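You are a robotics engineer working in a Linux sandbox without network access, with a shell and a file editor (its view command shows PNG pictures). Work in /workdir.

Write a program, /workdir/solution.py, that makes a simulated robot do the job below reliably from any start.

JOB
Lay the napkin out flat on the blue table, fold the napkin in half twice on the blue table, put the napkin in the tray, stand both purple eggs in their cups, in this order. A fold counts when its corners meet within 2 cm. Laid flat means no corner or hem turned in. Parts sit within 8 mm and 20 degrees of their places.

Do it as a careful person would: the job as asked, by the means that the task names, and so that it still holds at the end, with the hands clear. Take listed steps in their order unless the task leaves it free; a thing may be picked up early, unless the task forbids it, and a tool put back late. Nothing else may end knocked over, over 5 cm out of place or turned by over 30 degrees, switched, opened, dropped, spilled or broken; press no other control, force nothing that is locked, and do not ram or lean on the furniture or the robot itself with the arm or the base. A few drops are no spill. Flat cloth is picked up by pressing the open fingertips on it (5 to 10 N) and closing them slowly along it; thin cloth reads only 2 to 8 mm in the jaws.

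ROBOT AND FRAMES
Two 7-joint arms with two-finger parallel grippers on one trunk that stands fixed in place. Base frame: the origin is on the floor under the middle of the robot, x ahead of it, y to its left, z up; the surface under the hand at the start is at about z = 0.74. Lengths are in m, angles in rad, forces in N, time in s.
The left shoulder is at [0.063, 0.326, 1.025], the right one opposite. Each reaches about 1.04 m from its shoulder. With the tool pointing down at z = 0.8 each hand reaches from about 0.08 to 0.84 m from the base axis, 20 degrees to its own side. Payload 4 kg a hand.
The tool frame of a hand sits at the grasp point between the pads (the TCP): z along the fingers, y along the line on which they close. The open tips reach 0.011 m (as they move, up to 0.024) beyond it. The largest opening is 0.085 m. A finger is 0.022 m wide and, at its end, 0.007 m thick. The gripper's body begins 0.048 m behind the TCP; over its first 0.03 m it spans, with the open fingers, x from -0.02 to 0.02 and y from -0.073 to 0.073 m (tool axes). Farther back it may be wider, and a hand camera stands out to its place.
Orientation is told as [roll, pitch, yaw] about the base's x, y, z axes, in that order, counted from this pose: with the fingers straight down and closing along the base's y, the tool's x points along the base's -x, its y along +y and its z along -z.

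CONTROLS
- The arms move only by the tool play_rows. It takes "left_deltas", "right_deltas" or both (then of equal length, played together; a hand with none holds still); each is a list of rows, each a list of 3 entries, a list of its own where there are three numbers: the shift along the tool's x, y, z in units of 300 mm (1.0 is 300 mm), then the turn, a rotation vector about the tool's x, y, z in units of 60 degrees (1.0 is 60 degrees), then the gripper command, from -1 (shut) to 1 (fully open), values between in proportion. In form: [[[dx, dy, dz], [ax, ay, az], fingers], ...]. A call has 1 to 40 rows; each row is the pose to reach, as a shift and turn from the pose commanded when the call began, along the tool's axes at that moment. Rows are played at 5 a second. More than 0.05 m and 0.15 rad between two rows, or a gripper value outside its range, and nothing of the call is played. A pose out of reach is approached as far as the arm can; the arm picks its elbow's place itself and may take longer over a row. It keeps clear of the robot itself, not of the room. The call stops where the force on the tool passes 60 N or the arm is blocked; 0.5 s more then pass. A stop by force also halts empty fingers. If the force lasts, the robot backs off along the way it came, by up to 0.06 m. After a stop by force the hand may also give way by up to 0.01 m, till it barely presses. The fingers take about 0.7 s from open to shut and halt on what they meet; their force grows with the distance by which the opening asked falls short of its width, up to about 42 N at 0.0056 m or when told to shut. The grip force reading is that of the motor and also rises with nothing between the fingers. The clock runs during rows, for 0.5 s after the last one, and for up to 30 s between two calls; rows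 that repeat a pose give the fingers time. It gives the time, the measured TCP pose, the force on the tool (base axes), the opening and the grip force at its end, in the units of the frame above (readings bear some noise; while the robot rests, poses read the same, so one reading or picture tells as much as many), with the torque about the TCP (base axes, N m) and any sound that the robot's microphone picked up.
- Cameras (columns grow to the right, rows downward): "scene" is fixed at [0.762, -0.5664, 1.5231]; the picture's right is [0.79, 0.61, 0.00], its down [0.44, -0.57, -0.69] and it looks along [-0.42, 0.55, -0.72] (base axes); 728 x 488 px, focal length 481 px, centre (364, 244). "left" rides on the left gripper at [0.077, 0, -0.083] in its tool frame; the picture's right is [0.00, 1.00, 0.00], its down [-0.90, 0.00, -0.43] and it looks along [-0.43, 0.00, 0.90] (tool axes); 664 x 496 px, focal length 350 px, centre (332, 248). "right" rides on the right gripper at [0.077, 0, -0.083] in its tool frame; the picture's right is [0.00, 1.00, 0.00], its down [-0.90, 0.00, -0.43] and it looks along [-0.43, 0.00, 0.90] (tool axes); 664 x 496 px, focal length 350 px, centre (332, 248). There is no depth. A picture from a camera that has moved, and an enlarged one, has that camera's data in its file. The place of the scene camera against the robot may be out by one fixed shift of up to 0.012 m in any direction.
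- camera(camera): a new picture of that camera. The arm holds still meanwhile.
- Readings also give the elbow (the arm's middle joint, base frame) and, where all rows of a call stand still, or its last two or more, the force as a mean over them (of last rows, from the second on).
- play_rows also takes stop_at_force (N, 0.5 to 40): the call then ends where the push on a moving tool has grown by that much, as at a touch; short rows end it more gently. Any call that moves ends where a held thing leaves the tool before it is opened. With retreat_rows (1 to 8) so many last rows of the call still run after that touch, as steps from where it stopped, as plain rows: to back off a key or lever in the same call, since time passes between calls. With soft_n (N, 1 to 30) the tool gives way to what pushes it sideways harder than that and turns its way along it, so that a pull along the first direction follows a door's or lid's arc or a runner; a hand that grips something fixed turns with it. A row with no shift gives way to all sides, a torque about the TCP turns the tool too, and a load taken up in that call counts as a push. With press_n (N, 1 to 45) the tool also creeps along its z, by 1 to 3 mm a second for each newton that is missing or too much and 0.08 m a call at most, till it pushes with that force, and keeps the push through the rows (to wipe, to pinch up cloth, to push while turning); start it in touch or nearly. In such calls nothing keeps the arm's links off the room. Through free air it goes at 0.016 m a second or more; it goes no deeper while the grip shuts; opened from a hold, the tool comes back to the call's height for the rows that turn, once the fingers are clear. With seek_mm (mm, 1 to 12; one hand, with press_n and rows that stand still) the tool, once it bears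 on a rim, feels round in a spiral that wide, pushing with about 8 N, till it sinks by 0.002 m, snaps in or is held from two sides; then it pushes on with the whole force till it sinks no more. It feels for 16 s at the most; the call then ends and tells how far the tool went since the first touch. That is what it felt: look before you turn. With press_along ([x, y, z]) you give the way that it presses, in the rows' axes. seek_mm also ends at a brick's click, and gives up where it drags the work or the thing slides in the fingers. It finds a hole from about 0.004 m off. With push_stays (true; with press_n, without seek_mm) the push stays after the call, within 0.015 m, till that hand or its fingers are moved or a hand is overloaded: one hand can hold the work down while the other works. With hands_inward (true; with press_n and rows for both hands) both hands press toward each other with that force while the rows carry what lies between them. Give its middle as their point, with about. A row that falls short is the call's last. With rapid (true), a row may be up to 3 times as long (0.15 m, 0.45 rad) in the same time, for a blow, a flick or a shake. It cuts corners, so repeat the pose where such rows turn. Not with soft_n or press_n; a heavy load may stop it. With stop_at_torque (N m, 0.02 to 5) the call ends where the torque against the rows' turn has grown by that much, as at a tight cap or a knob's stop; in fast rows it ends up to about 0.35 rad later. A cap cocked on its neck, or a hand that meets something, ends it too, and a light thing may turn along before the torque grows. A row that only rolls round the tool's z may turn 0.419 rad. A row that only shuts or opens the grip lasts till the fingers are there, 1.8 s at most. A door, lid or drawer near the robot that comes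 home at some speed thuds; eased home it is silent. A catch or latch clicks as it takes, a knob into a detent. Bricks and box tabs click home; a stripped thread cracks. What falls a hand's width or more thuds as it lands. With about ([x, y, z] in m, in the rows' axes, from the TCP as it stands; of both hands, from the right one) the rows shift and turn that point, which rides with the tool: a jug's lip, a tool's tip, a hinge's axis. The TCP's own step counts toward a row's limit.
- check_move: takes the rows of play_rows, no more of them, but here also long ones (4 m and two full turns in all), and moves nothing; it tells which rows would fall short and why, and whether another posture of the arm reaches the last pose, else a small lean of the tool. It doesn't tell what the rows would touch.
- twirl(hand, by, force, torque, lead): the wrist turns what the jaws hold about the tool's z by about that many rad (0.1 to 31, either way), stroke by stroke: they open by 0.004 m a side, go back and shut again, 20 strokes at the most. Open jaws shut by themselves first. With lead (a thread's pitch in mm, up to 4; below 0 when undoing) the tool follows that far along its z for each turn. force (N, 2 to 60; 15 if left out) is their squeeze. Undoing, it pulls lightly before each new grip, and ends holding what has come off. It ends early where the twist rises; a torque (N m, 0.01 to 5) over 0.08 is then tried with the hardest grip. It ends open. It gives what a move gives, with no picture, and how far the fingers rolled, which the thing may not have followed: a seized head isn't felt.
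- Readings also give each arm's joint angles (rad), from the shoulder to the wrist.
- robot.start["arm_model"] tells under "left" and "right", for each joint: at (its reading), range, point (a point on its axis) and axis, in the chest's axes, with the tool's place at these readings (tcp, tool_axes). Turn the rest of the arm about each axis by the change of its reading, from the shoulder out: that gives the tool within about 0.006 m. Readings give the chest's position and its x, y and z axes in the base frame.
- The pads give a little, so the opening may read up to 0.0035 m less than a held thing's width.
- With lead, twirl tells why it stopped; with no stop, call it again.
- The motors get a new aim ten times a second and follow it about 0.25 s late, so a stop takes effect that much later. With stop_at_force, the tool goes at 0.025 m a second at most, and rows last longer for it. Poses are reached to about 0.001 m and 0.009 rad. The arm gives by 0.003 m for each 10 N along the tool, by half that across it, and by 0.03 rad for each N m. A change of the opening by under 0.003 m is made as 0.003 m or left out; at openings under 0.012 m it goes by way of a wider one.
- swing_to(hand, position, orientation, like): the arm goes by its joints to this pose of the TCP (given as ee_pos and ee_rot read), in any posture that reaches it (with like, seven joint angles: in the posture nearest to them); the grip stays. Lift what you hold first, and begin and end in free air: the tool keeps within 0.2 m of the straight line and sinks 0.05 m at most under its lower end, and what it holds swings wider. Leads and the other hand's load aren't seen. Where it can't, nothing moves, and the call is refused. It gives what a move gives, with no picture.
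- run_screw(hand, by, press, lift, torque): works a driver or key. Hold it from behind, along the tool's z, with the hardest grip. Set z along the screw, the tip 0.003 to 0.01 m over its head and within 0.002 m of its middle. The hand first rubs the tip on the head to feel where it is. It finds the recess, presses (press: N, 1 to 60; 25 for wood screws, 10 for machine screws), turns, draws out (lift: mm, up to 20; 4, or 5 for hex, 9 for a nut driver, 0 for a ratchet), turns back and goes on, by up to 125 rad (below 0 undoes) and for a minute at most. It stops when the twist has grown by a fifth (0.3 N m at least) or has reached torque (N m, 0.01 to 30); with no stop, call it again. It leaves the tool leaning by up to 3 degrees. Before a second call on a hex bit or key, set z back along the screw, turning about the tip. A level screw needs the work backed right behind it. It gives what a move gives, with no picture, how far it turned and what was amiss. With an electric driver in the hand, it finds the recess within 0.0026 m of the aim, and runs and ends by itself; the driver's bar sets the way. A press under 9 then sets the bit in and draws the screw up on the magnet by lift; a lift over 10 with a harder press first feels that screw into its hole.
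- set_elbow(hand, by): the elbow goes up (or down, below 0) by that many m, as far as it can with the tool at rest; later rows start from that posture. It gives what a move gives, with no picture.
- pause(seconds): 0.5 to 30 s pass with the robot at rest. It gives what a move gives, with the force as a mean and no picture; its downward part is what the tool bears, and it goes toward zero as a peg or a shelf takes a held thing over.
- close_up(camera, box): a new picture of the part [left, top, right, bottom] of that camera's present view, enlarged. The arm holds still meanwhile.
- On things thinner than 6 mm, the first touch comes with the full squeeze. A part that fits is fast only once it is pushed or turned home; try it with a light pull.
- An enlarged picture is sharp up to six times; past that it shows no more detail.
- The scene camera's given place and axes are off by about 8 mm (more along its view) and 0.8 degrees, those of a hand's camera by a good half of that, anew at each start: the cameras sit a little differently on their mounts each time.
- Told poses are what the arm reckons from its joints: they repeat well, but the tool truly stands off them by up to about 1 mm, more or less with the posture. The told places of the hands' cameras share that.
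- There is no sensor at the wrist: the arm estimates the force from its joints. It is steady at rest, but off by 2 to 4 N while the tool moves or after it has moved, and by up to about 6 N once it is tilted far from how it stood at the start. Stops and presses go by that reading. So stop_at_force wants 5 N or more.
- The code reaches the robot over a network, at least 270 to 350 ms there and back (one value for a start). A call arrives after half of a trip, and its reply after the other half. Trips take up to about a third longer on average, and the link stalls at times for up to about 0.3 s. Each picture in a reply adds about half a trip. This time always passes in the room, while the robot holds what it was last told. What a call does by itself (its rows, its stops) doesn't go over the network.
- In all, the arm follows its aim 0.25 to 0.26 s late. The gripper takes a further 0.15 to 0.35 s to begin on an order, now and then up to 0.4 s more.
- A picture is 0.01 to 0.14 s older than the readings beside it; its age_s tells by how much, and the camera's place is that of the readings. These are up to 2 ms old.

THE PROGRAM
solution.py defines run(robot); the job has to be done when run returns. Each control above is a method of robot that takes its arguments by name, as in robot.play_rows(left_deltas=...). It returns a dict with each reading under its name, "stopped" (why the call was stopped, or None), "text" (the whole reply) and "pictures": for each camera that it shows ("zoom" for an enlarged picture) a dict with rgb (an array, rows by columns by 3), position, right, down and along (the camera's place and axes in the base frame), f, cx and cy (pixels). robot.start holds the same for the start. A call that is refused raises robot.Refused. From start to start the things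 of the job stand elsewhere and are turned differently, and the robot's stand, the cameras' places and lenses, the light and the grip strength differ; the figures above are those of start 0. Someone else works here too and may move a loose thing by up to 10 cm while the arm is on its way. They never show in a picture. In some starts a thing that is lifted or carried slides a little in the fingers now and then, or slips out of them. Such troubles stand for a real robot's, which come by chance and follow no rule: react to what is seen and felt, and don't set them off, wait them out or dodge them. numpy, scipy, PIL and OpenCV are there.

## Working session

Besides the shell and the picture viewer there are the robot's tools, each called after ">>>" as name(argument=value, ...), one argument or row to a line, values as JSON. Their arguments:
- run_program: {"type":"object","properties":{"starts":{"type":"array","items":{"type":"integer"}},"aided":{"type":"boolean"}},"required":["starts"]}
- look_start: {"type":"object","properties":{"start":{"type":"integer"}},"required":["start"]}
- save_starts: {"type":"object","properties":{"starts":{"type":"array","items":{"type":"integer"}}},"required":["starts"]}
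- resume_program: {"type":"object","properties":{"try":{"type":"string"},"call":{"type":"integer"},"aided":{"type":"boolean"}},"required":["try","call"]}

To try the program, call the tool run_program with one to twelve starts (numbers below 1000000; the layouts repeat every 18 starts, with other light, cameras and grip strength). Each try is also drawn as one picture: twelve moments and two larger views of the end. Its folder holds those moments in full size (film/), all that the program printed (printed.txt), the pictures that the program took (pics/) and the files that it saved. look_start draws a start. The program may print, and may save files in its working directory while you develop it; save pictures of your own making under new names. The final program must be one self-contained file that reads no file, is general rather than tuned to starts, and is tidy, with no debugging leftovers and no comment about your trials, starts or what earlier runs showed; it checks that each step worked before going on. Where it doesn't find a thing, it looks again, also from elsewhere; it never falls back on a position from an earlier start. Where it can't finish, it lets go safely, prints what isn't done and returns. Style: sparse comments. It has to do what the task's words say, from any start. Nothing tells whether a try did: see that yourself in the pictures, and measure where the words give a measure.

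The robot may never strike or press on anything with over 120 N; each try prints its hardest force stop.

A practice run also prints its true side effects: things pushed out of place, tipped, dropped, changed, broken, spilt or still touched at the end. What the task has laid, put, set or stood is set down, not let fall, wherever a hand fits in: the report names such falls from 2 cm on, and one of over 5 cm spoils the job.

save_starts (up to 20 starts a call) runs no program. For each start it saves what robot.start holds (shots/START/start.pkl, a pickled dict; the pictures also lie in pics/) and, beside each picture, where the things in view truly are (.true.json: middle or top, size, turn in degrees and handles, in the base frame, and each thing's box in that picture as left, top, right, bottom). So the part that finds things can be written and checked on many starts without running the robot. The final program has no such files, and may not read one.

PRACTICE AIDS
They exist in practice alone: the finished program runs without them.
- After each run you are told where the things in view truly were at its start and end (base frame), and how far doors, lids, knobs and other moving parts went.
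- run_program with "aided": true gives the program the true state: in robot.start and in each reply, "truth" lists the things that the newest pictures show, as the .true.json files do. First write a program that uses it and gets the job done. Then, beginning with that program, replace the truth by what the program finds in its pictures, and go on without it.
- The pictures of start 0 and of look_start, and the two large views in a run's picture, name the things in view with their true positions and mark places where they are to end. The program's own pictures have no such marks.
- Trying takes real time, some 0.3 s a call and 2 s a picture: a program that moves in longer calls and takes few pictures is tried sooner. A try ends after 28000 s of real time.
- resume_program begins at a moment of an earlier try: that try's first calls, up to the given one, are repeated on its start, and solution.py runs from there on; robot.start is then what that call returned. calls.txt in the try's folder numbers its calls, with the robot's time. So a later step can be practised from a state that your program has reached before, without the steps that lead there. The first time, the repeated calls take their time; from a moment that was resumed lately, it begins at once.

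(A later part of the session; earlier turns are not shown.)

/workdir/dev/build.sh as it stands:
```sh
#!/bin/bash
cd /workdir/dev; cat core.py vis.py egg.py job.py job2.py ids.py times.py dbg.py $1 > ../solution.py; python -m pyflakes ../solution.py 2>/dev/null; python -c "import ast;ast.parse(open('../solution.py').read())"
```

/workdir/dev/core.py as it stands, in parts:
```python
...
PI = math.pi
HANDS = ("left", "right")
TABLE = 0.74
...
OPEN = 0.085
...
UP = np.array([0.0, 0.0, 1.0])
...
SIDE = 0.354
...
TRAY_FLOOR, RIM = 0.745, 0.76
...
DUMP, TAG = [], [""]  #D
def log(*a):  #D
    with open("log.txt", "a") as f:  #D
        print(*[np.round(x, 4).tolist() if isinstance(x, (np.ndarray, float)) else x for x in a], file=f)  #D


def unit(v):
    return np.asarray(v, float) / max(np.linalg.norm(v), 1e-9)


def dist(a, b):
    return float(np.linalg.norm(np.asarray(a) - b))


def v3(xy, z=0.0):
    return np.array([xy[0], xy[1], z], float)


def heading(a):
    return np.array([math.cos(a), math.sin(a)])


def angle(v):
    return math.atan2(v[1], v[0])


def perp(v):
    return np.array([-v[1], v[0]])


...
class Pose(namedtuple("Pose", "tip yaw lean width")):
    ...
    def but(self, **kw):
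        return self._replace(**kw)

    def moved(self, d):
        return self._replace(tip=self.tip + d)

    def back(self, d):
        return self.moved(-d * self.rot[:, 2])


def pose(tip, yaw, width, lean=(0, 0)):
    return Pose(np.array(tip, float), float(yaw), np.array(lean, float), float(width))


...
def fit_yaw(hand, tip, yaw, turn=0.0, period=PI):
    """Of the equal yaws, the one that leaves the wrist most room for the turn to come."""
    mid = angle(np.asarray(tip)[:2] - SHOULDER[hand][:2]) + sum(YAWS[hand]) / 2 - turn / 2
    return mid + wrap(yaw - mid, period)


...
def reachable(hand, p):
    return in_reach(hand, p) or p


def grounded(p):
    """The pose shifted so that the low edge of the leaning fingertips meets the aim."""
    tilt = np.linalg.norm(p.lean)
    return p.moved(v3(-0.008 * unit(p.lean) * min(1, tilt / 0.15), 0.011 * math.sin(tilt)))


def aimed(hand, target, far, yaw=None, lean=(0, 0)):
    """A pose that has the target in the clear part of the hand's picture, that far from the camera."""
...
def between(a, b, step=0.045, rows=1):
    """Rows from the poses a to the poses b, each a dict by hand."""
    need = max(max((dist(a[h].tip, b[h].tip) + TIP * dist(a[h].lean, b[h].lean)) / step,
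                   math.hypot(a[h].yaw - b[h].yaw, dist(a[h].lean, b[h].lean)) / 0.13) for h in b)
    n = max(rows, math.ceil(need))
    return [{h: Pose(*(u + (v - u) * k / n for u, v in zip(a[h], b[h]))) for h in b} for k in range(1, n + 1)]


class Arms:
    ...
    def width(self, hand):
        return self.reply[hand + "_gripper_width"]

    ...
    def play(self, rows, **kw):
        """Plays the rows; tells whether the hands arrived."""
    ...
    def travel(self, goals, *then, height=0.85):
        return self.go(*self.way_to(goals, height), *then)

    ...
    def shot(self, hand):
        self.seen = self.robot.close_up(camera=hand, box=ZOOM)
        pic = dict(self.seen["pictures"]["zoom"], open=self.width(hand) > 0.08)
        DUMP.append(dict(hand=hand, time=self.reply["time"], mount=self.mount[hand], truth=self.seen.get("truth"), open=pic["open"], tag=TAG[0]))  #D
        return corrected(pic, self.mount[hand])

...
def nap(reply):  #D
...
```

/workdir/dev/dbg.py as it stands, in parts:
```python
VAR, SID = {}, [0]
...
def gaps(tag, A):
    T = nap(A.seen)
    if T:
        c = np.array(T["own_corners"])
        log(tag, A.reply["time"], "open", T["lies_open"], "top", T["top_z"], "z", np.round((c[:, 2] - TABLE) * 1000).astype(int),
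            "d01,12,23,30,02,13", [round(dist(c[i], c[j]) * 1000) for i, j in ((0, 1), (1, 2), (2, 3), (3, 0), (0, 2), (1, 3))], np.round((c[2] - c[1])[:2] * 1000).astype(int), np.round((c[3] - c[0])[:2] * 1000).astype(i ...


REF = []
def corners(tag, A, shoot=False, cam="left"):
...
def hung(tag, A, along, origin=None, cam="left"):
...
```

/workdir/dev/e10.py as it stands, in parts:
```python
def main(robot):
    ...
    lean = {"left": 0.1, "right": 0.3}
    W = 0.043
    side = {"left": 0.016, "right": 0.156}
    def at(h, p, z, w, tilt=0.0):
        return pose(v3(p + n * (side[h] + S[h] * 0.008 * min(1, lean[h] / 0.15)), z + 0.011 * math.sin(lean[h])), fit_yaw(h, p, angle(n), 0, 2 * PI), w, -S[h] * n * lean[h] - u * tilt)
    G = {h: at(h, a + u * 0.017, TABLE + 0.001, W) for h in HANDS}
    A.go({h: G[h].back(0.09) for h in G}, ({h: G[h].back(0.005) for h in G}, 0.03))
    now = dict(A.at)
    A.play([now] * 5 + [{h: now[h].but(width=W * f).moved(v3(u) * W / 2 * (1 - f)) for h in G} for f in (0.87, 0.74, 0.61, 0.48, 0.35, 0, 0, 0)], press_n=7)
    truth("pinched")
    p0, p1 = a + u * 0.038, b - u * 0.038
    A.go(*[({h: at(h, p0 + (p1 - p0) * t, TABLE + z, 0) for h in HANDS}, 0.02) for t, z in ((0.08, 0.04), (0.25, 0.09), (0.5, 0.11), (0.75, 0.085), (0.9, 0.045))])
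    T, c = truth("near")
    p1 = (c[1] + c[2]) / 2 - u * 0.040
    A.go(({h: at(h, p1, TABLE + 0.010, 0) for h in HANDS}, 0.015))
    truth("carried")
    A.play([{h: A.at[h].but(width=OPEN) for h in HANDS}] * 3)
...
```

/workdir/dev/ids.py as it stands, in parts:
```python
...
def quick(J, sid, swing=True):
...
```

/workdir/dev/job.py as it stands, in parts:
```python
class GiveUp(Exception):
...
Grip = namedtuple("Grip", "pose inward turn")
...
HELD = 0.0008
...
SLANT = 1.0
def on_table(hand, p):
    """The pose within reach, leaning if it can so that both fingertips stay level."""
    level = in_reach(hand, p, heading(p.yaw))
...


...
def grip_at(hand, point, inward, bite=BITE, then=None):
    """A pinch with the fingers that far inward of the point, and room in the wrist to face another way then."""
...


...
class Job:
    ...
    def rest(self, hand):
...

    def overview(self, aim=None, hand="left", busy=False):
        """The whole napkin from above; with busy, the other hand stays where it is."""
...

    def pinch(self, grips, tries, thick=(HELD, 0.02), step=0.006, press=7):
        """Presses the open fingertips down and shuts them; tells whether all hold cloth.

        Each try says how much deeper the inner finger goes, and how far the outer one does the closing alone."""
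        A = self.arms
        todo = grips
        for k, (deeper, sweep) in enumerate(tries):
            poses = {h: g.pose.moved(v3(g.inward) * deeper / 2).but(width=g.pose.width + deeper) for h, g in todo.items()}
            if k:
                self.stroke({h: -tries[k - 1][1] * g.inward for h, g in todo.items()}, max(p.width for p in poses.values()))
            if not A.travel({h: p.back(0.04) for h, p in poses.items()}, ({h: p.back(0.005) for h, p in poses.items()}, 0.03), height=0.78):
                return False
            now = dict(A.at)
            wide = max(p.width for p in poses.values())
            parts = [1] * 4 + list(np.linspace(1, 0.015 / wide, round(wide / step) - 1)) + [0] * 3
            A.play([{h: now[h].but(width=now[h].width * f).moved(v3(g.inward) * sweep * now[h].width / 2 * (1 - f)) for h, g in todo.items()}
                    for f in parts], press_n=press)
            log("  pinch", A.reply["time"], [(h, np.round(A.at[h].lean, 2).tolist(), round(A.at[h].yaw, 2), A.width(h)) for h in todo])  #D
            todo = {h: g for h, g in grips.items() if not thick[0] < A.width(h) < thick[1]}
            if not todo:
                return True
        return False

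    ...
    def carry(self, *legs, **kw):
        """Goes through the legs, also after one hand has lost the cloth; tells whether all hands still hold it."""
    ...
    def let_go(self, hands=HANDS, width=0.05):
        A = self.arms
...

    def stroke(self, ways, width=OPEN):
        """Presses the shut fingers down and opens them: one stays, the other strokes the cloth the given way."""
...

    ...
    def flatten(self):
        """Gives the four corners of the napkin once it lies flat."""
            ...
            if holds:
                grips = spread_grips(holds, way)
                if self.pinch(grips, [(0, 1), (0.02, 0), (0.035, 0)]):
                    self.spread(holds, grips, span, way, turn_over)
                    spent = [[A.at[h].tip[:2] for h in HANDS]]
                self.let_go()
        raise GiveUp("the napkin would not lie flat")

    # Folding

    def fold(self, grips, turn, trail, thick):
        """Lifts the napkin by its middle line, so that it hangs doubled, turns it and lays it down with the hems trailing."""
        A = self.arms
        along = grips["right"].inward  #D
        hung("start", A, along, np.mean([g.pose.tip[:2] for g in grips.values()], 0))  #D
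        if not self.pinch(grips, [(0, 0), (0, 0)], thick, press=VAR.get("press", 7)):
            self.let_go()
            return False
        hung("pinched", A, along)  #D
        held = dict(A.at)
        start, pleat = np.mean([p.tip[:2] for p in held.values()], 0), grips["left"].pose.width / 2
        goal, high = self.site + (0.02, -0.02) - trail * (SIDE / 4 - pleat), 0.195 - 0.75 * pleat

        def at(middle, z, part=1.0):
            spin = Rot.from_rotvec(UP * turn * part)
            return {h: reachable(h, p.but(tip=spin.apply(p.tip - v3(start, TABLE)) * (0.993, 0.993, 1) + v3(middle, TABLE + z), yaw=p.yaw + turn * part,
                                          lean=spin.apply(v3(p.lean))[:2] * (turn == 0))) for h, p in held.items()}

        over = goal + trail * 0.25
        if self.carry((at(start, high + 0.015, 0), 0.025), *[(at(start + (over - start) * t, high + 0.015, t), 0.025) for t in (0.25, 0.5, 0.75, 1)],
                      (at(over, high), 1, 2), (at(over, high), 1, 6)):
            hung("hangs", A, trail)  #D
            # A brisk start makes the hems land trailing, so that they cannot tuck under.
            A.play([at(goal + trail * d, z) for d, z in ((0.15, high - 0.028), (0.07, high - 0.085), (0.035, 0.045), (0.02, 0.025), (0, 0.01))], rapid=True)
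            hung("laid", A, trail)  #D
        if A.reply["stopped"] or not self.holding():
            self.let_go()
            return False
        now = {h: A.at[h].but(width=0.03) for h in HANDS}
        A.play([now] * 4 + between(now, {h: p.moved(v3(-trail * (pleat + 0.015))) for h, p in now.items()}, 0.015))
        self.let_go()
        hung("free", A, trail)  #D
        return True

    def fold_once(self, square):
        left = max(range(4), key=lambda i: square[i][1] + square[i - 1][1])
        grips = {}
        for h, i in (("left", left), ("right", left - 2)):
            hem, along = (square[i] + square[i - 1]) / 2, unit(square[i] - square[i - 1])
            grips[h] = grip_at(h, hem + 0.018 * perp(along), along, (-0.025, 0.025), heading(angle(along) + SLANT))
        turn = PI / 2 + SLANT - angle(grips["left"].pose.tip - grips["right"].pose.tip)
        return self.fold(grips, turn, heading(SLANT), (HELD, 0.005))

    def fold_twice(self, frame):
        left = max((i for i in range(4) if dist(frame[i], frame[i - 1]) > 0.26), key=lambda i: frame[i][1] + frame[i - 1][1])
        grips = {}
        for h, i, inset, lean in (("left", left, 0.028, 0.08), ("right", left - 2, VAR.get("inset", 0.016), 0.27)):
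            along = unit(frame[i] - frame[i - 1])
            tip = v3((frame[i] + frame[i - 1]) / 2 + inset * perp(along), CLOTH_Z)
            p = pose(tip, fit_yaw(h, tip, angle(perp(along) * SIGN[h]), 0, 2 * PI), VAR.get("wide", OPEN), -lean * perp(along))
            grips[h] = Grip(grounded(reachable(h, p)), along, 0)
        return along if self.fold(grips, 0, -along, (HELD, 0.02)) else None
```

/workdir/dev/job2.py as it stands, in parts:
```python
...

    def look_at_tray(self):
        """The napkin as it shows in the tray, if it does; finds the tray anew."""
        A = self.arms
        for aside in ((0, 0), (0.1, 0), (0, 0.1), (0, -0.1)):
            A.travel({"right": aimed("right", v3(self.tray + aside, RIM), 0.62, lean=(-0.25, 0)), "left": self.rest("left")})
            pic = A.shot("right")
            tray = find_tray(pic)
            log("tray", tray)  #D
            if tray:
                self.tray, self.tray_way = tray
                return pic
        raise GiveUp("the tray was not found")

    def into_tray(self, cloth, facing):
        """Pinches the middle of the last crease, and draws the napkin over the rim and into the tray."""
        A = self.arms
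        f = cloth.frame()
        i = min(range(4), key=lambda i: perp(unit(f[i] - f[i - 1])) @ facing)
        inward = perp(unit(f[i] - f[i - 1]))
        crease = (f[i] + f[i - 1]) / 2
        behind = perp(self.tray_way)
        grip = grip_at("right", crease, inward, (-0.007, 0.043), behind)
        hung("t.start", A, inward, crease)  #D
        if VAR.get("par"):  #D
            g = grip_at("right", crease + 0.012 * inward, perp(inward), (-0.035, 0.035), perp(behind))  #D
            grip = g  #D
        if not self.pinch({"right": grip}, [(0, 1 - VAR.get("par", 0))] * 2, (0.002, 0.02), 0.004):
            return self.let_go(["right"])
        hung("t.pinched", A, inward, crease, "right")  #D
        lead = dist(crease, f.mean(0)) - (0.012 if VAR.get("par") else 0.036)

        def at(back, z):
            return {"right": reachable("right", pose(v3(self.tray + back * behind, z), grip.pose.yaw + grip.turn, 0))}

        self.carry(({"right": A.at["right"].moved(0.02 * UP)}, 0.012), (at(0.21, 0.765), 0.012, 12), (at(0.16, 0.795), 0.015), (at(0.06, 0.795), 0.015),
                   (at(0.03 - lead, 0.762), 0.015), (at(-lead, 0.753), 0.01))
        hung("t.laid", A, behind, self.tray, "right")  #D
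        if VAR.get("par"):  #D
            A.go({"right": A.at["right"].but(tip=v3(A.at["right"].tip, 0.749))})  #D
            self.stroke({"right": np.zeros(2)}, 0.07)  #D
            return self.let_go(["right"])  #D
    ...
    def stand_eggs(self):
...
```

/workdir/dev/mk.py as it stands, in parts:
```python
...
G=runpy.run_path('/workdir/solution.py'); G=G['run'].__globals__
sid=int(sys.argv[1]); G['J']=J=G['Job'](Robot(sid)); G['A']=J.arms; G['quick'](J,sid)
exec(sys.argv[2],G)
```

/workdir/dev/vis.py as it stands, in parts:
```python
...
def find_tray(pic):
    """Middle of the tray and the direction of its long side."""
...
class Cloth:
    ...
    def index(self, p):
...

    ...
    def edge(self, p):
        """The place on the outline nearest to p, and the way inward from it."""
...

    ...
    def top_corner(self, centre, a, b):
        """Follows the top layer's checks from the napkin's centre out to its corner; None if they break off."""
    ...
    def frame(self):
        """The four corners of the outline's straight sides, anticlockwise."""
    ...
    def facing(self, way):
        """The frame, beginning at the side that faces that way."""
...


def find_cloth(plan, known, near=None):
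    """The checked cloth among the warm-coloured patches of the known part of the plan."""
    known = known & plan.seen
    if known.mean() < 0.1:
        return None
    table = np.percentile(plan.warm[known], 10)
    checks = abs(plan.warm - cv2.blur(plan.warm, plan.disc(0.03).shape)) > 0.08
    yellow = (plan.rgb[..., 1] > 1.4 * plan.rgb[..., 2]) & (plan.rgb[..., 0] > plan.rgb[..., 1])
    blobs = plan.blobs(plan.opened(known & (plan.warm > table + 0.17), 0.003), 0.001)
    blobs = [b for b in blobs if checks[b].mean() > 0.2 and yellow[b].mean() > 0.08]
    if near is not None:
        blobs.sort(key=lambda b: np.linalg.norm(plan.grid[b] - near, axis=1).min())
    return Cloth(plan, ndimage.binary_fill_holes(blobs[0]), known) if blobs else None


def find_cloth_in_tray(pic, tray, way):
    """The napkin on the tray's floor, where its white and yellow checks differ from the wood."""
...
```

```bash
cd /workdir/dev; python - <<'E'
s=open('job.py').read()
s=s[:s.index("    # Folding")]+'''    # Folding

    def fold_once(self, square):
        """Lifts the napkin by its middle line, so that it hangs doubled, and lays it down aslant with the hems trailing."""
        A = self.arms
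        left = max(range(4), key=lambda i: square[i][1] + square[i - 1][1])
        grips = {}
        for h, i in (("left", left), ("right", left - 2)):
            hem, along = (square[i] + square[i - 1]) / 2, unit(square[i] - square[i - 1])
            grips[h] = grip_at(h, hem + 0.018 * perp(along) + (0.0015, 0), along, (-0.025, 0.025), heading(angle(along) + SLANT))
        if not self.pinch(grips, [(0, 0), (0.006, 0)]):
            return self.let_go()
        held, trail = dict(A.at), heading(SLANT)
        start, turn = np.mean([p.tip[:2] for p in held.values()], 0), PI / 2 + SLANT - angle(held["left"].tip - held["right"].tip)
        goal = self.site + (0.02, -0.02) - trail * 0.064
        over = goal + trail * 0.25

        def at(middle, z, part=1.0):
            spin = Rot.from_rotvec(UP * turn * part)
            return {h: reachable(h, pose(spin.apply(p.tip - v3(start, TABLE)) * (0.993, 0.993, 1) + v3(middle, TABLE + z), p.yaw + turn * part, 0))
                    for h, p in held.items()}

        swing = [(at(start + (over - start) * t, 0.191, t), 0.025) for t in (0, 0.25, 0.5, 0.75, 1)]
        if self.carry(*swing, (at(over, 0.176), 1, 2), (at(over, 0.176), 1, 6)):
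            # A brisk start makes the hems land trailing rather than tucked under.
            A.play([at(goal + trail * d, z) for d, z in ((0.15, 0.148), (0.07, 0.091), (0.035, 0.045), (0.02, 0.025), (0, 0.01))], rapid=True)
            if not A.reply["stopped"]:
                now = {h: A.at[h].but(width=0.03) for h in HANDS}
                A.play([now] * 4 + between(now, {h: p.moved(v3(-trail * 0.04)) for h, p in now.items()}, 0.015))
        self.let_go()

    def fold_twice(self, frame):
        """Turns the far end of the doubled napkin over onto its near end."""
        A = self.arms
        ends, goals = {"left": frame[2], "right": frame[1]}, {"left": frame[3], "right": frame[0]}
        along = unit(goals["left"] - ends["left"])
        across = -perp(along)
        inset, lean = {"left": 0.028, "right": -0.016}, {"left": 0.08, "right": -0.36}
        REF[:] = goals["left"], along, across  #D
        corners("start", A)  #D

        def at(h, p, z, width=0.0, tilt=0.0):
            tip = v3(p - across * inset[h], TABLE + z)
            q = grounded(reachable(h, pose(tip, fit_yaw(h, p, angle(across) + PI, 0, 2 * PI), width, across * lean[h])))
            return q.but(lean=q.lean - along * tilt)

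        def over(t, z):
            return {h: at(h, ends[h] + along * 0.038 + (goals[h] - ends[h] + 0.008 * across - 0.072 * along) * t, z) for h in HANDS}

        def sweep(*starts):
            for start in starts:
                self.sweep({h: at(h, goals[h] - along * start, 0.004) for h in HANDS}, along)
                corners("swept", A, True)  #D

        grips = {h: Grip(at(h, ends[h] + along * 0.0165, 0.001, 0.043, 0.05), along, 0) for h in HANDS}
        both_layers = {"left": 0.0022, "right": HELD}
        if not self.pinch(grips, [(0, 1), (0.004, 1)], both_layers):
            self.stroke({h: -along for h in HANDS}, 0.06)
            return self.let_go()
        corners("pinched", A, True)  #D
        arc = [(over(t, z), 0.025) for t, z in ((0.08, 0.04), (0.25, 0.09), (0.5, 0.11), (0.75, 0.085), (0.9, 0.045))]
        if self.carry(*arc, (over(1, 0.01), 0.015)):
            corners("carried", A, True)  #D
            A.play([{h: A.at[h].but(width=OPEN) for h in HANDS}] * 3)
            corners("opened", A, True)  #D
            sweep(0.125, 0.06)
        else:
            self.let_go()

    def folded(self):
        """Looks how often the napkin is folded with its corners meeting; gives that, or None, and its frame from the first crease on."""
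        TAG[0] = "folded"  #D
        cloth = self.overview()
        gaps("FOLD", self.arms)  #D
        return cloth.folds(-heading(SLANT)), cloth

    def jumble(self, cloth):
        """Hangs a badly folded napkin from its centre and sets it straight down, so that its layers part."""
        A = self.arms
        f = cloth.facing(-heading(SLANT))
        centre, inward = cloth.edge(f[1] + unit(f[0] - f[1]) * max(dist(f[0], f[1]) - SIDE / 2, 0.025))
        grip = grip_at("right", centre, inward)
        if self.pinch({"right": grip}, [(0, 1), (0.02, 0)]):
            turn = np.clip(fit_yaw("right", self.site, PI, 0, 1e-6) - grip.pose.yaw, -1, 1)
            top, low = ({"right": reachable("right", pose(v3(self.site, z), grip.pose.yaw + t * turn, 0))} for z, t in ((1.02, 0), (0.77, 1)))
            self.carry((top, 0.03), (top, 1, 5), (low, 0.025))
        self.let_go(["right"])

    def fold_napkin(self):
        """Gives the napkin once it lies folded twice; begins anew where a fold does not come out right."""
        for attempt in range(4):
            self.fold_once(self.flatten())
            folds, cloth = self.folded()
            for _ in range(3):
                if folds == 1:
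                    self.fold_twice(cloth.facing(-heading(SLANT)))
                    folds, cloth = self.folded()
            if VAR.pop("redo", 0):  #D
                folds = None  #D
            if folds == 2:
                return cloth
            log("REDO", self.arms.reply["time"])  #D
            if VAR.get("jumble", 1):  #D
                self.jumble(cloth)
        raise GiveUp("the napkin's corners would not meet")
'''
s=s.replace('def pinch(self, grips, tries, thick=(HELD, 0.02), step=0.006, press=7):','def pinch(self, grips, tries, least=None, step=0.006):')
s=s.replace("press_n=press)","press_n=7)").replace("if not thick[0] < A.width(h) < thick[1]}","if not (least[h] if least else HELD) < A.width(h) < 0.02}")
open('job.py','w').write(s)

s=open('vis.py').read()
s=s.replace('''

def find_cloth(plan''','''
    def folds(self, crease):
        """How often it is folded in half with the corners meeting, the first crease facing that way; None if not so."""
        if not 0.2 < self.area / SIDE ** 2 < 0.56:
            return None
        f = self.facing(crease)
        sides, middle = np.linalg.norm(np.roll(f, -1, 0) - f, axis=1), (f[0] + f[1]) / 2
        if sides[0] > 0.26:
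            count, sizes, quarters = 1, sides / (2, 1, 2, 1), [(middle, f[0], f[3]), (middle, f[1], f[2])]
        else:
            count, sizes, quarters = 2, sides, [(f[1], f[0], f[3])]
        across = unit(f[2] + f[3] - 2 * middle)
        tops = [(self.top_corner(centre, unit(end - centre), across), corner) for centre, end, corner in quarters]
        log("  folds", count, np.rint(sizes * 1000), [top is not None and round(1000 * dist(top, corner)) for top, corner in tops])  #D
        neat = 0.163 < sizes.min() and sizes.max() < 0.19 and all(top is not None and dist(top, corner) < 0.018 for top, corner in tops)
        return count if neat else None


def find_cloth(plan''')
s=s.replace("0)\n\n\n    def folds","0)\n\n    def folds")
open('vis.py','w').write(s)

s=open('job2.py').read()
s=s[:s.index("    def look_at_tray")]+'''    def look_at_tray(self):
        """The napkin as it shows in the tray, if it does; finds the tray anew."""
        A = self.arms
        TAG[0] = "tray"  #D
        for aside in ((0, 0), (0.1, 0), (0, 0.1), (0, -0.1)):
            A.travel({"right": aimed("right", v3(self.tray + aside, RIM), 0.62, lean=(-0.25, 0)), "left": self.rest("left")})
            pic = A.shot("right")
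            tray = find_tray(pic)
            if tray:
                self.tray, self.tray_way = tray
                cloth = find_cloth_in_tray(pic, *tray)
                placed(A, cloth, self.tray)  #D
                return cloth
        raise GiveUp("the tray was not found")

    def draw_in(self, cloth):
        """Pinches a pleat across the last crease, and draws the napkin over the rim and into the tray."""
        A = self.arms
        f = cloth.facing(-heading(SLANT))
        inward, behind = perp(unit(f[2] - f[1])), perp(self.tray_way)
        point = (f[1] + f[2]) / 2 + 0.012 * inward
        wide = VAR.get("wide", 0.07)  #D
        grip = grip_at("right", point, perp(inward), (-wide / 2, wide / 2), perp(behind))
        hung("t.start", A, inward, point, "right")  #D

        def at(back, z):
            return {"right": reachable("right", pose(v3(self.tray + back * behind, z), grip.pose.yaw + grip.turn, 0))}

        if self.pinch({"right": grip}, [(0, 0), (0, 0)], {"right": 0.002}, 0.004):
            hung("t.pinched", A, inward, point, "right")  #D
            lead = dist(point, f.mean(0))
            self.carry(({"right": A.at["right"].moved(0.02 * UP)}, 0.012), (at(0.21, 0.765), 0.012, 12), (at(0.16, 0.795), 0.015),
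                       (at(0.06, 0.795), 0.015), (at(0.03 - lead, 0.762), 0.015), (at(-lead, 0.75), 0.01))
            hung("t.laid", A, behind, self.tray, "right")  #D
        if A.at["right"].tip[2] < 0.755:
            self.stroke({"right": np.zeros(2)}, wide)
        self.let_go(["right"])

    def slide(self, cloth):
        """Presses both fingertips on the napkin and draws it to the middle of the tray."""
        A = self.arms
        off = self.tray - cloth.middle
        tip = v3(cloth.middle + 0.04 * unit(off), TRAY_FLOOR + 0.008)
        p = on_table("right", pose(tip, fit_yaw("right", tip, angle(off)), OPEN))
        A.travel({"right": p.back(0.03)}, ({"right": p}, 0.015))
        A.play([{"right": p}] * 4 + between({"right": p}, {"right": p.moved(v3(off))}, 0.004) + [{"right": p.moved(v3(off))}] * 2, press_n=5)
        self.let_go(["right"])

    def into_tray(self, cloth):
        self.look_at_tray()
        for _ in range(3):
            self.draw_in(cloth)
            inside = self.look_at_tray()
            if inside:
                break
            folds, cloth = self.folded()
            if folds != 2:
                cloth = self.fold_napkin()
        for _ in range(3):
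            if not inside or dist(inside.middle, self.tray) < 0.005:
                break
            self.slide(inside)
            inside = self.look_at_tray()
        if not inside:
            raise GiveUp("the napkin would not go into the tray")

'''+s[s.index("    # Eggs"):]
open('job2.py','w').write(s)

s=open('dbg.py').read()
s+='''

def placed(A, cloth, tray):
    T, tr = nap(A.seen), next((t for t in A.seen.get("truth", []) if "tray" in t["name"]), None)
    if cloth and T and tr:
        c = np.array((tr.get("centre") or tr.get("top") or tr["top_centre"])[:2])
        C = np.array(T["own_corners"])
        log("TRAY", A.reply["time"], "gap", round(1000 * max(dist(p, q) for p in C for q in C)), "open", T["lies_open"], "true off", np.rint((np.array(T["centre"][:2]) - c) * 1000), "seen", np.rint((cloth.middle - tray) * 1000))
'''
s=s.replace('''        log(tag, A.reply["time"], "open", T["lies_open"], "top", T["top_z"], "z", np.round((c[:, 2] - TABLE) * 1000).astype(int),
            "d01,12,23,30,02,13", [round(dist(c[i], c[j]) * 1000) for i, j in ((0, 1), (1, 2), (2, 3), (3, 0), (0, 2), (1, 3))], np.round((c[2] - c[1])[:2] * 1000).astype(int), np.round((c[3] - c[0])[:2] * 1000).astype(int))''',
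'''        d = sorted(round(dist(p, q) * 1000) for p, q in itertools.combinations(c, 2))
        log(tag, A.reply["time"], "open", T["lies_open"], "gap", d[:2] if T["lies_open"] > 0.38 else d[-1])''')
open('dbg.py','w').write(s)
E
cat > m4.py <<'E'


def main(robot):
    J = Job(robot); A = J.arms
    k = [1, 2, 3, 4, 5, 6, 8, 9, 11, 13, 15, 16].index(SID[0])
    VAR.update(limit=620, wide=(0.07, 0.056)[k % 2], redo=SID[0] in (2, 3, 5, 9), jumble=SID[0] not in (2, 3))
    eggs = not VAR["redo"]
    log("VAR", VAR)
    if VAR["redo"]:
        VAR["limit"] = 480
    quick(J, SID[0])
    J.into_tray(J.fold_napkin())
    if eggs and A.reply["time"] < 400:
        J.stand_eggs()
        log("DONE", A.reply["time"])
E
./build.sh m4.py; python mk.py 4 "
sq=J.site+np.array([[-1,-1],[1,-1],[1,1],[-1,1]])*SIDE/2
J.fold_once(sq)
u,v=heading(1),heading(1-PI/2); c=J.site+(0.02,-0.02)
f=np.array([c-u*0.088-v*0.177,c-u*0.088+v*0.177,c+u*0.088+v*0.177,c+u*0.088-v*0.177])
J.fold_twice(f)
class K:
    middle=J.tray+(0.01,0.004)
    def facing(s,w): return np.array([f[0],(f[0]+f[1])/2,(f[2]+f[3])/2,f[3]])
    def edge(s,p): return p,u
J.jumble(K()); J.draw_in(K()); J.slide(K())
" | tail -32 | cut -c1-150
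```

```text
3.9 15 [0.526, 0.309, 0.77, 0.0, 0.0, 1.571, 0.05] [0.526, -0.009, 0.77, 0.0, 0.0, -1.571, 0.05]
7.6 14 [0.526, 0.309, 0.77, 0.0, 0.0, 1.571, 0.003] [0.526, -0.009, 0.77, 0.0, 0.0, -1.571, 0.003] press_n
14.9 32 [0.512, 0.372, 0.946, 0.0, 0.0, 2.571, 0.003] [0.765, 0.192, 0.941, 0.638, -0.222, -0.644, 0.003]
16.8 5 [0.377, 0.161, 0.78, 0.0, 0.0, 2.571, 0.003] [0.642, -0.009, 0.78, 0.0, 0.0, -0.571, 0.003]
19.1 7 [0.355, 0.128, 0.78, 0.0, 0.0, 2.571, 0.03] [0.621, -0.043, 0.78, 0.0, 0.0, -0.571, 0.03]
21.2 6 [0.355, 0.128, 0.84, 0.0, 0.0, 2.571, 0.05] [0.621, -0.043, 0.84, 0.0, 0.0, -0.571, 0.05]Traceback (most recent call last):
  File "/workdir/dev/mk.py", line 29, in <module>
    exec(sys.argv[2],G)
    ~~~~^^^^^^^^^^^^^^^
  File "<string>", line 6, in <module>
  File "/workdir/solution.py", line 1019, in fold_twice
    corners("start", A)  #D
    ~~~~~~~^^^^^^^^^^^^
  File "/workdir/solution.py", line 1328, in corners
    T = nap(A.seen)
            ^^^^^^
AttributeError: 'Arms' object has no attribute 'seen'
```

```bash
cd /workdir/dev; python - <<'E'
s=open('job.py').read()
s=s.replace('''            turn = np.clip(fit_yaw("right", self.site, PI, 0, 1e-6) - grip.pose.yaw, -1, 1)
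            top, low = ({"right": reachable("right", pose(v3(self.site, z), grip.pose.yaw + t * turn, 0))} for z, t in ((1.02, 0), (0.77, 1)))
''','''            top, low = ({"right": reachable("right", pose(v3(self.site, z), grip.pose.yaw, 0))} for z in (1.02, 0.77))
''')
open('job.py','w').write(s)
E
sed -i "s/G\['quick'\](J,sid)/G['quick'](J,sid); J.arms.seen={}/" mk.py; ./build.sh m4.py; python mk.py 4 "
u,v=heading(1),heading(1-PI/2); c=J.site+(0.02,-0.02)
f=np.array([c-u*0.088-v*0.177,c-u*0.088+v*0.177,c+u*0.088+v*0.177,c+u*0.088-v*0.177])
J.fold_twice(f)
class K:
    middle=J.tray+(0.01,0.004)
    def facing(s,w): return np.array([f[0],(f[0]+f[1])/2,(f[2]+f[3])/2,f[3]])
    def edge(s,p): return p,u
J.jumble(K()); J.draw_in(K()); J.slide(K())
" | tail -24 | cut -c1-130
```

```text
3.3 12 [0.712, 0.091, 0.771, -0.05, -0.08, -2.14, 0.043] [0.64, -0.02, 0.772, -0.052, 0.36, -2.151, 0.043]
6.8 13 [0.694, 0.103, 0.771, -0.05, -0.08, -2.14, 0.003] [0.622, -0.008, 0.772, -0.052, 0.36, -2.151, 0.003] press_n
11.1 17 [0.459, 0.263, 0.775, -0.0, -0.08, -2.142, 0.003] [0.389, 0.153, 0.776, 0.0, 0.36, -2.142, 0.003]
12.6 3 [0.459, 0.263, 0.775, -0.0, -0.08, -2.142, 0.085] [0.389, 0.153, 0.776, 0.0, 0.36, -2.142, 0.085]
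15.5 10 [0.532, 0.206, 0.769, -0.03, -0.08, -2.14, 0.003] [0.462, 0.097, 0.77, -0.031, 0.36, -2.147, 0.003]
19.2 14 [0.496, 0.229, 0.769, -0.03, -0.08, -2.14, 0.085] [0.426, 0.12, 0.77, -0.031, 0.36, -2.147, 0.085] press_n
21.3 6 [0.5, 0.232, 0.829, -0.03, -0.08, -2.14, 0.085] [0.416, 0.101, 0.826, -0.031, 0.36, -2.147, 0.085]
24.0 9 [0.477, 0.241, 0.769, -0.03, -0.08, -2.14, 0.003] [0.407, 0.132, 0.77, -0.031, 0.36, -2.147, 0.003]
27.7 14 [0.442, 0.264, 0.769, -0.03, -0.08, -2.14, 0.085] [0.371, 0.155, 0.77, -0.031, 0.36, -2.147, 0.085] press_n
29.8 6 [0.446, 0.267, 0.829, -0.03, -0.08, -2.14, 0.085] [0.361, 0.136, 0.826, -0.031, 0.36, -2.147, 0.085]
33.7 15 [0.483, 0.082, 0.77, 0.04, 0.0, -0.571, 0.043]
37.2 13 [0.495, 0.1, 0.77, 0.04, 0.0, -0.571, 0.003] press_n
43.3 26 [0.524, 0.15, 0.794, -0.0, 0.0, -0.571, 0.003]
45.4 6 [0.524, 0.15, 0.854, -0.0, 0.0, -0.571, 0.05]
47.1 4 [0.534, 0.136, 0.77, -0.0, 0.0, -0.571, 0.07]
52.8 24 [0.534, 0.136, 0.77, -0.0, 0.0, -0.571, 0.003] press_n
61.5 39 [0.502, -0.306, 0.774, -0.0, -0.0, -1.571, 0.003]
65.2 14 [0.502, -0.306, 0.774, -0.0, -0.0, -1.571, 0.07] press_n
67.3 6 [0.502, -0.306, 0.834, -0.0, -0.0, -1.571, 0.07]
71.4 16 [0.475, -0.241, 0.777, 0.0, -0.0, -2.761, 0.085]
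74.1 9 [0.465, -0.245, 0.777, 0.0, -0.0, -2.761, 0.085] press_n
76.2 6 [0.465, -0.245, 0.837, 0.0, -0.0, -2.761, 0.085]
```

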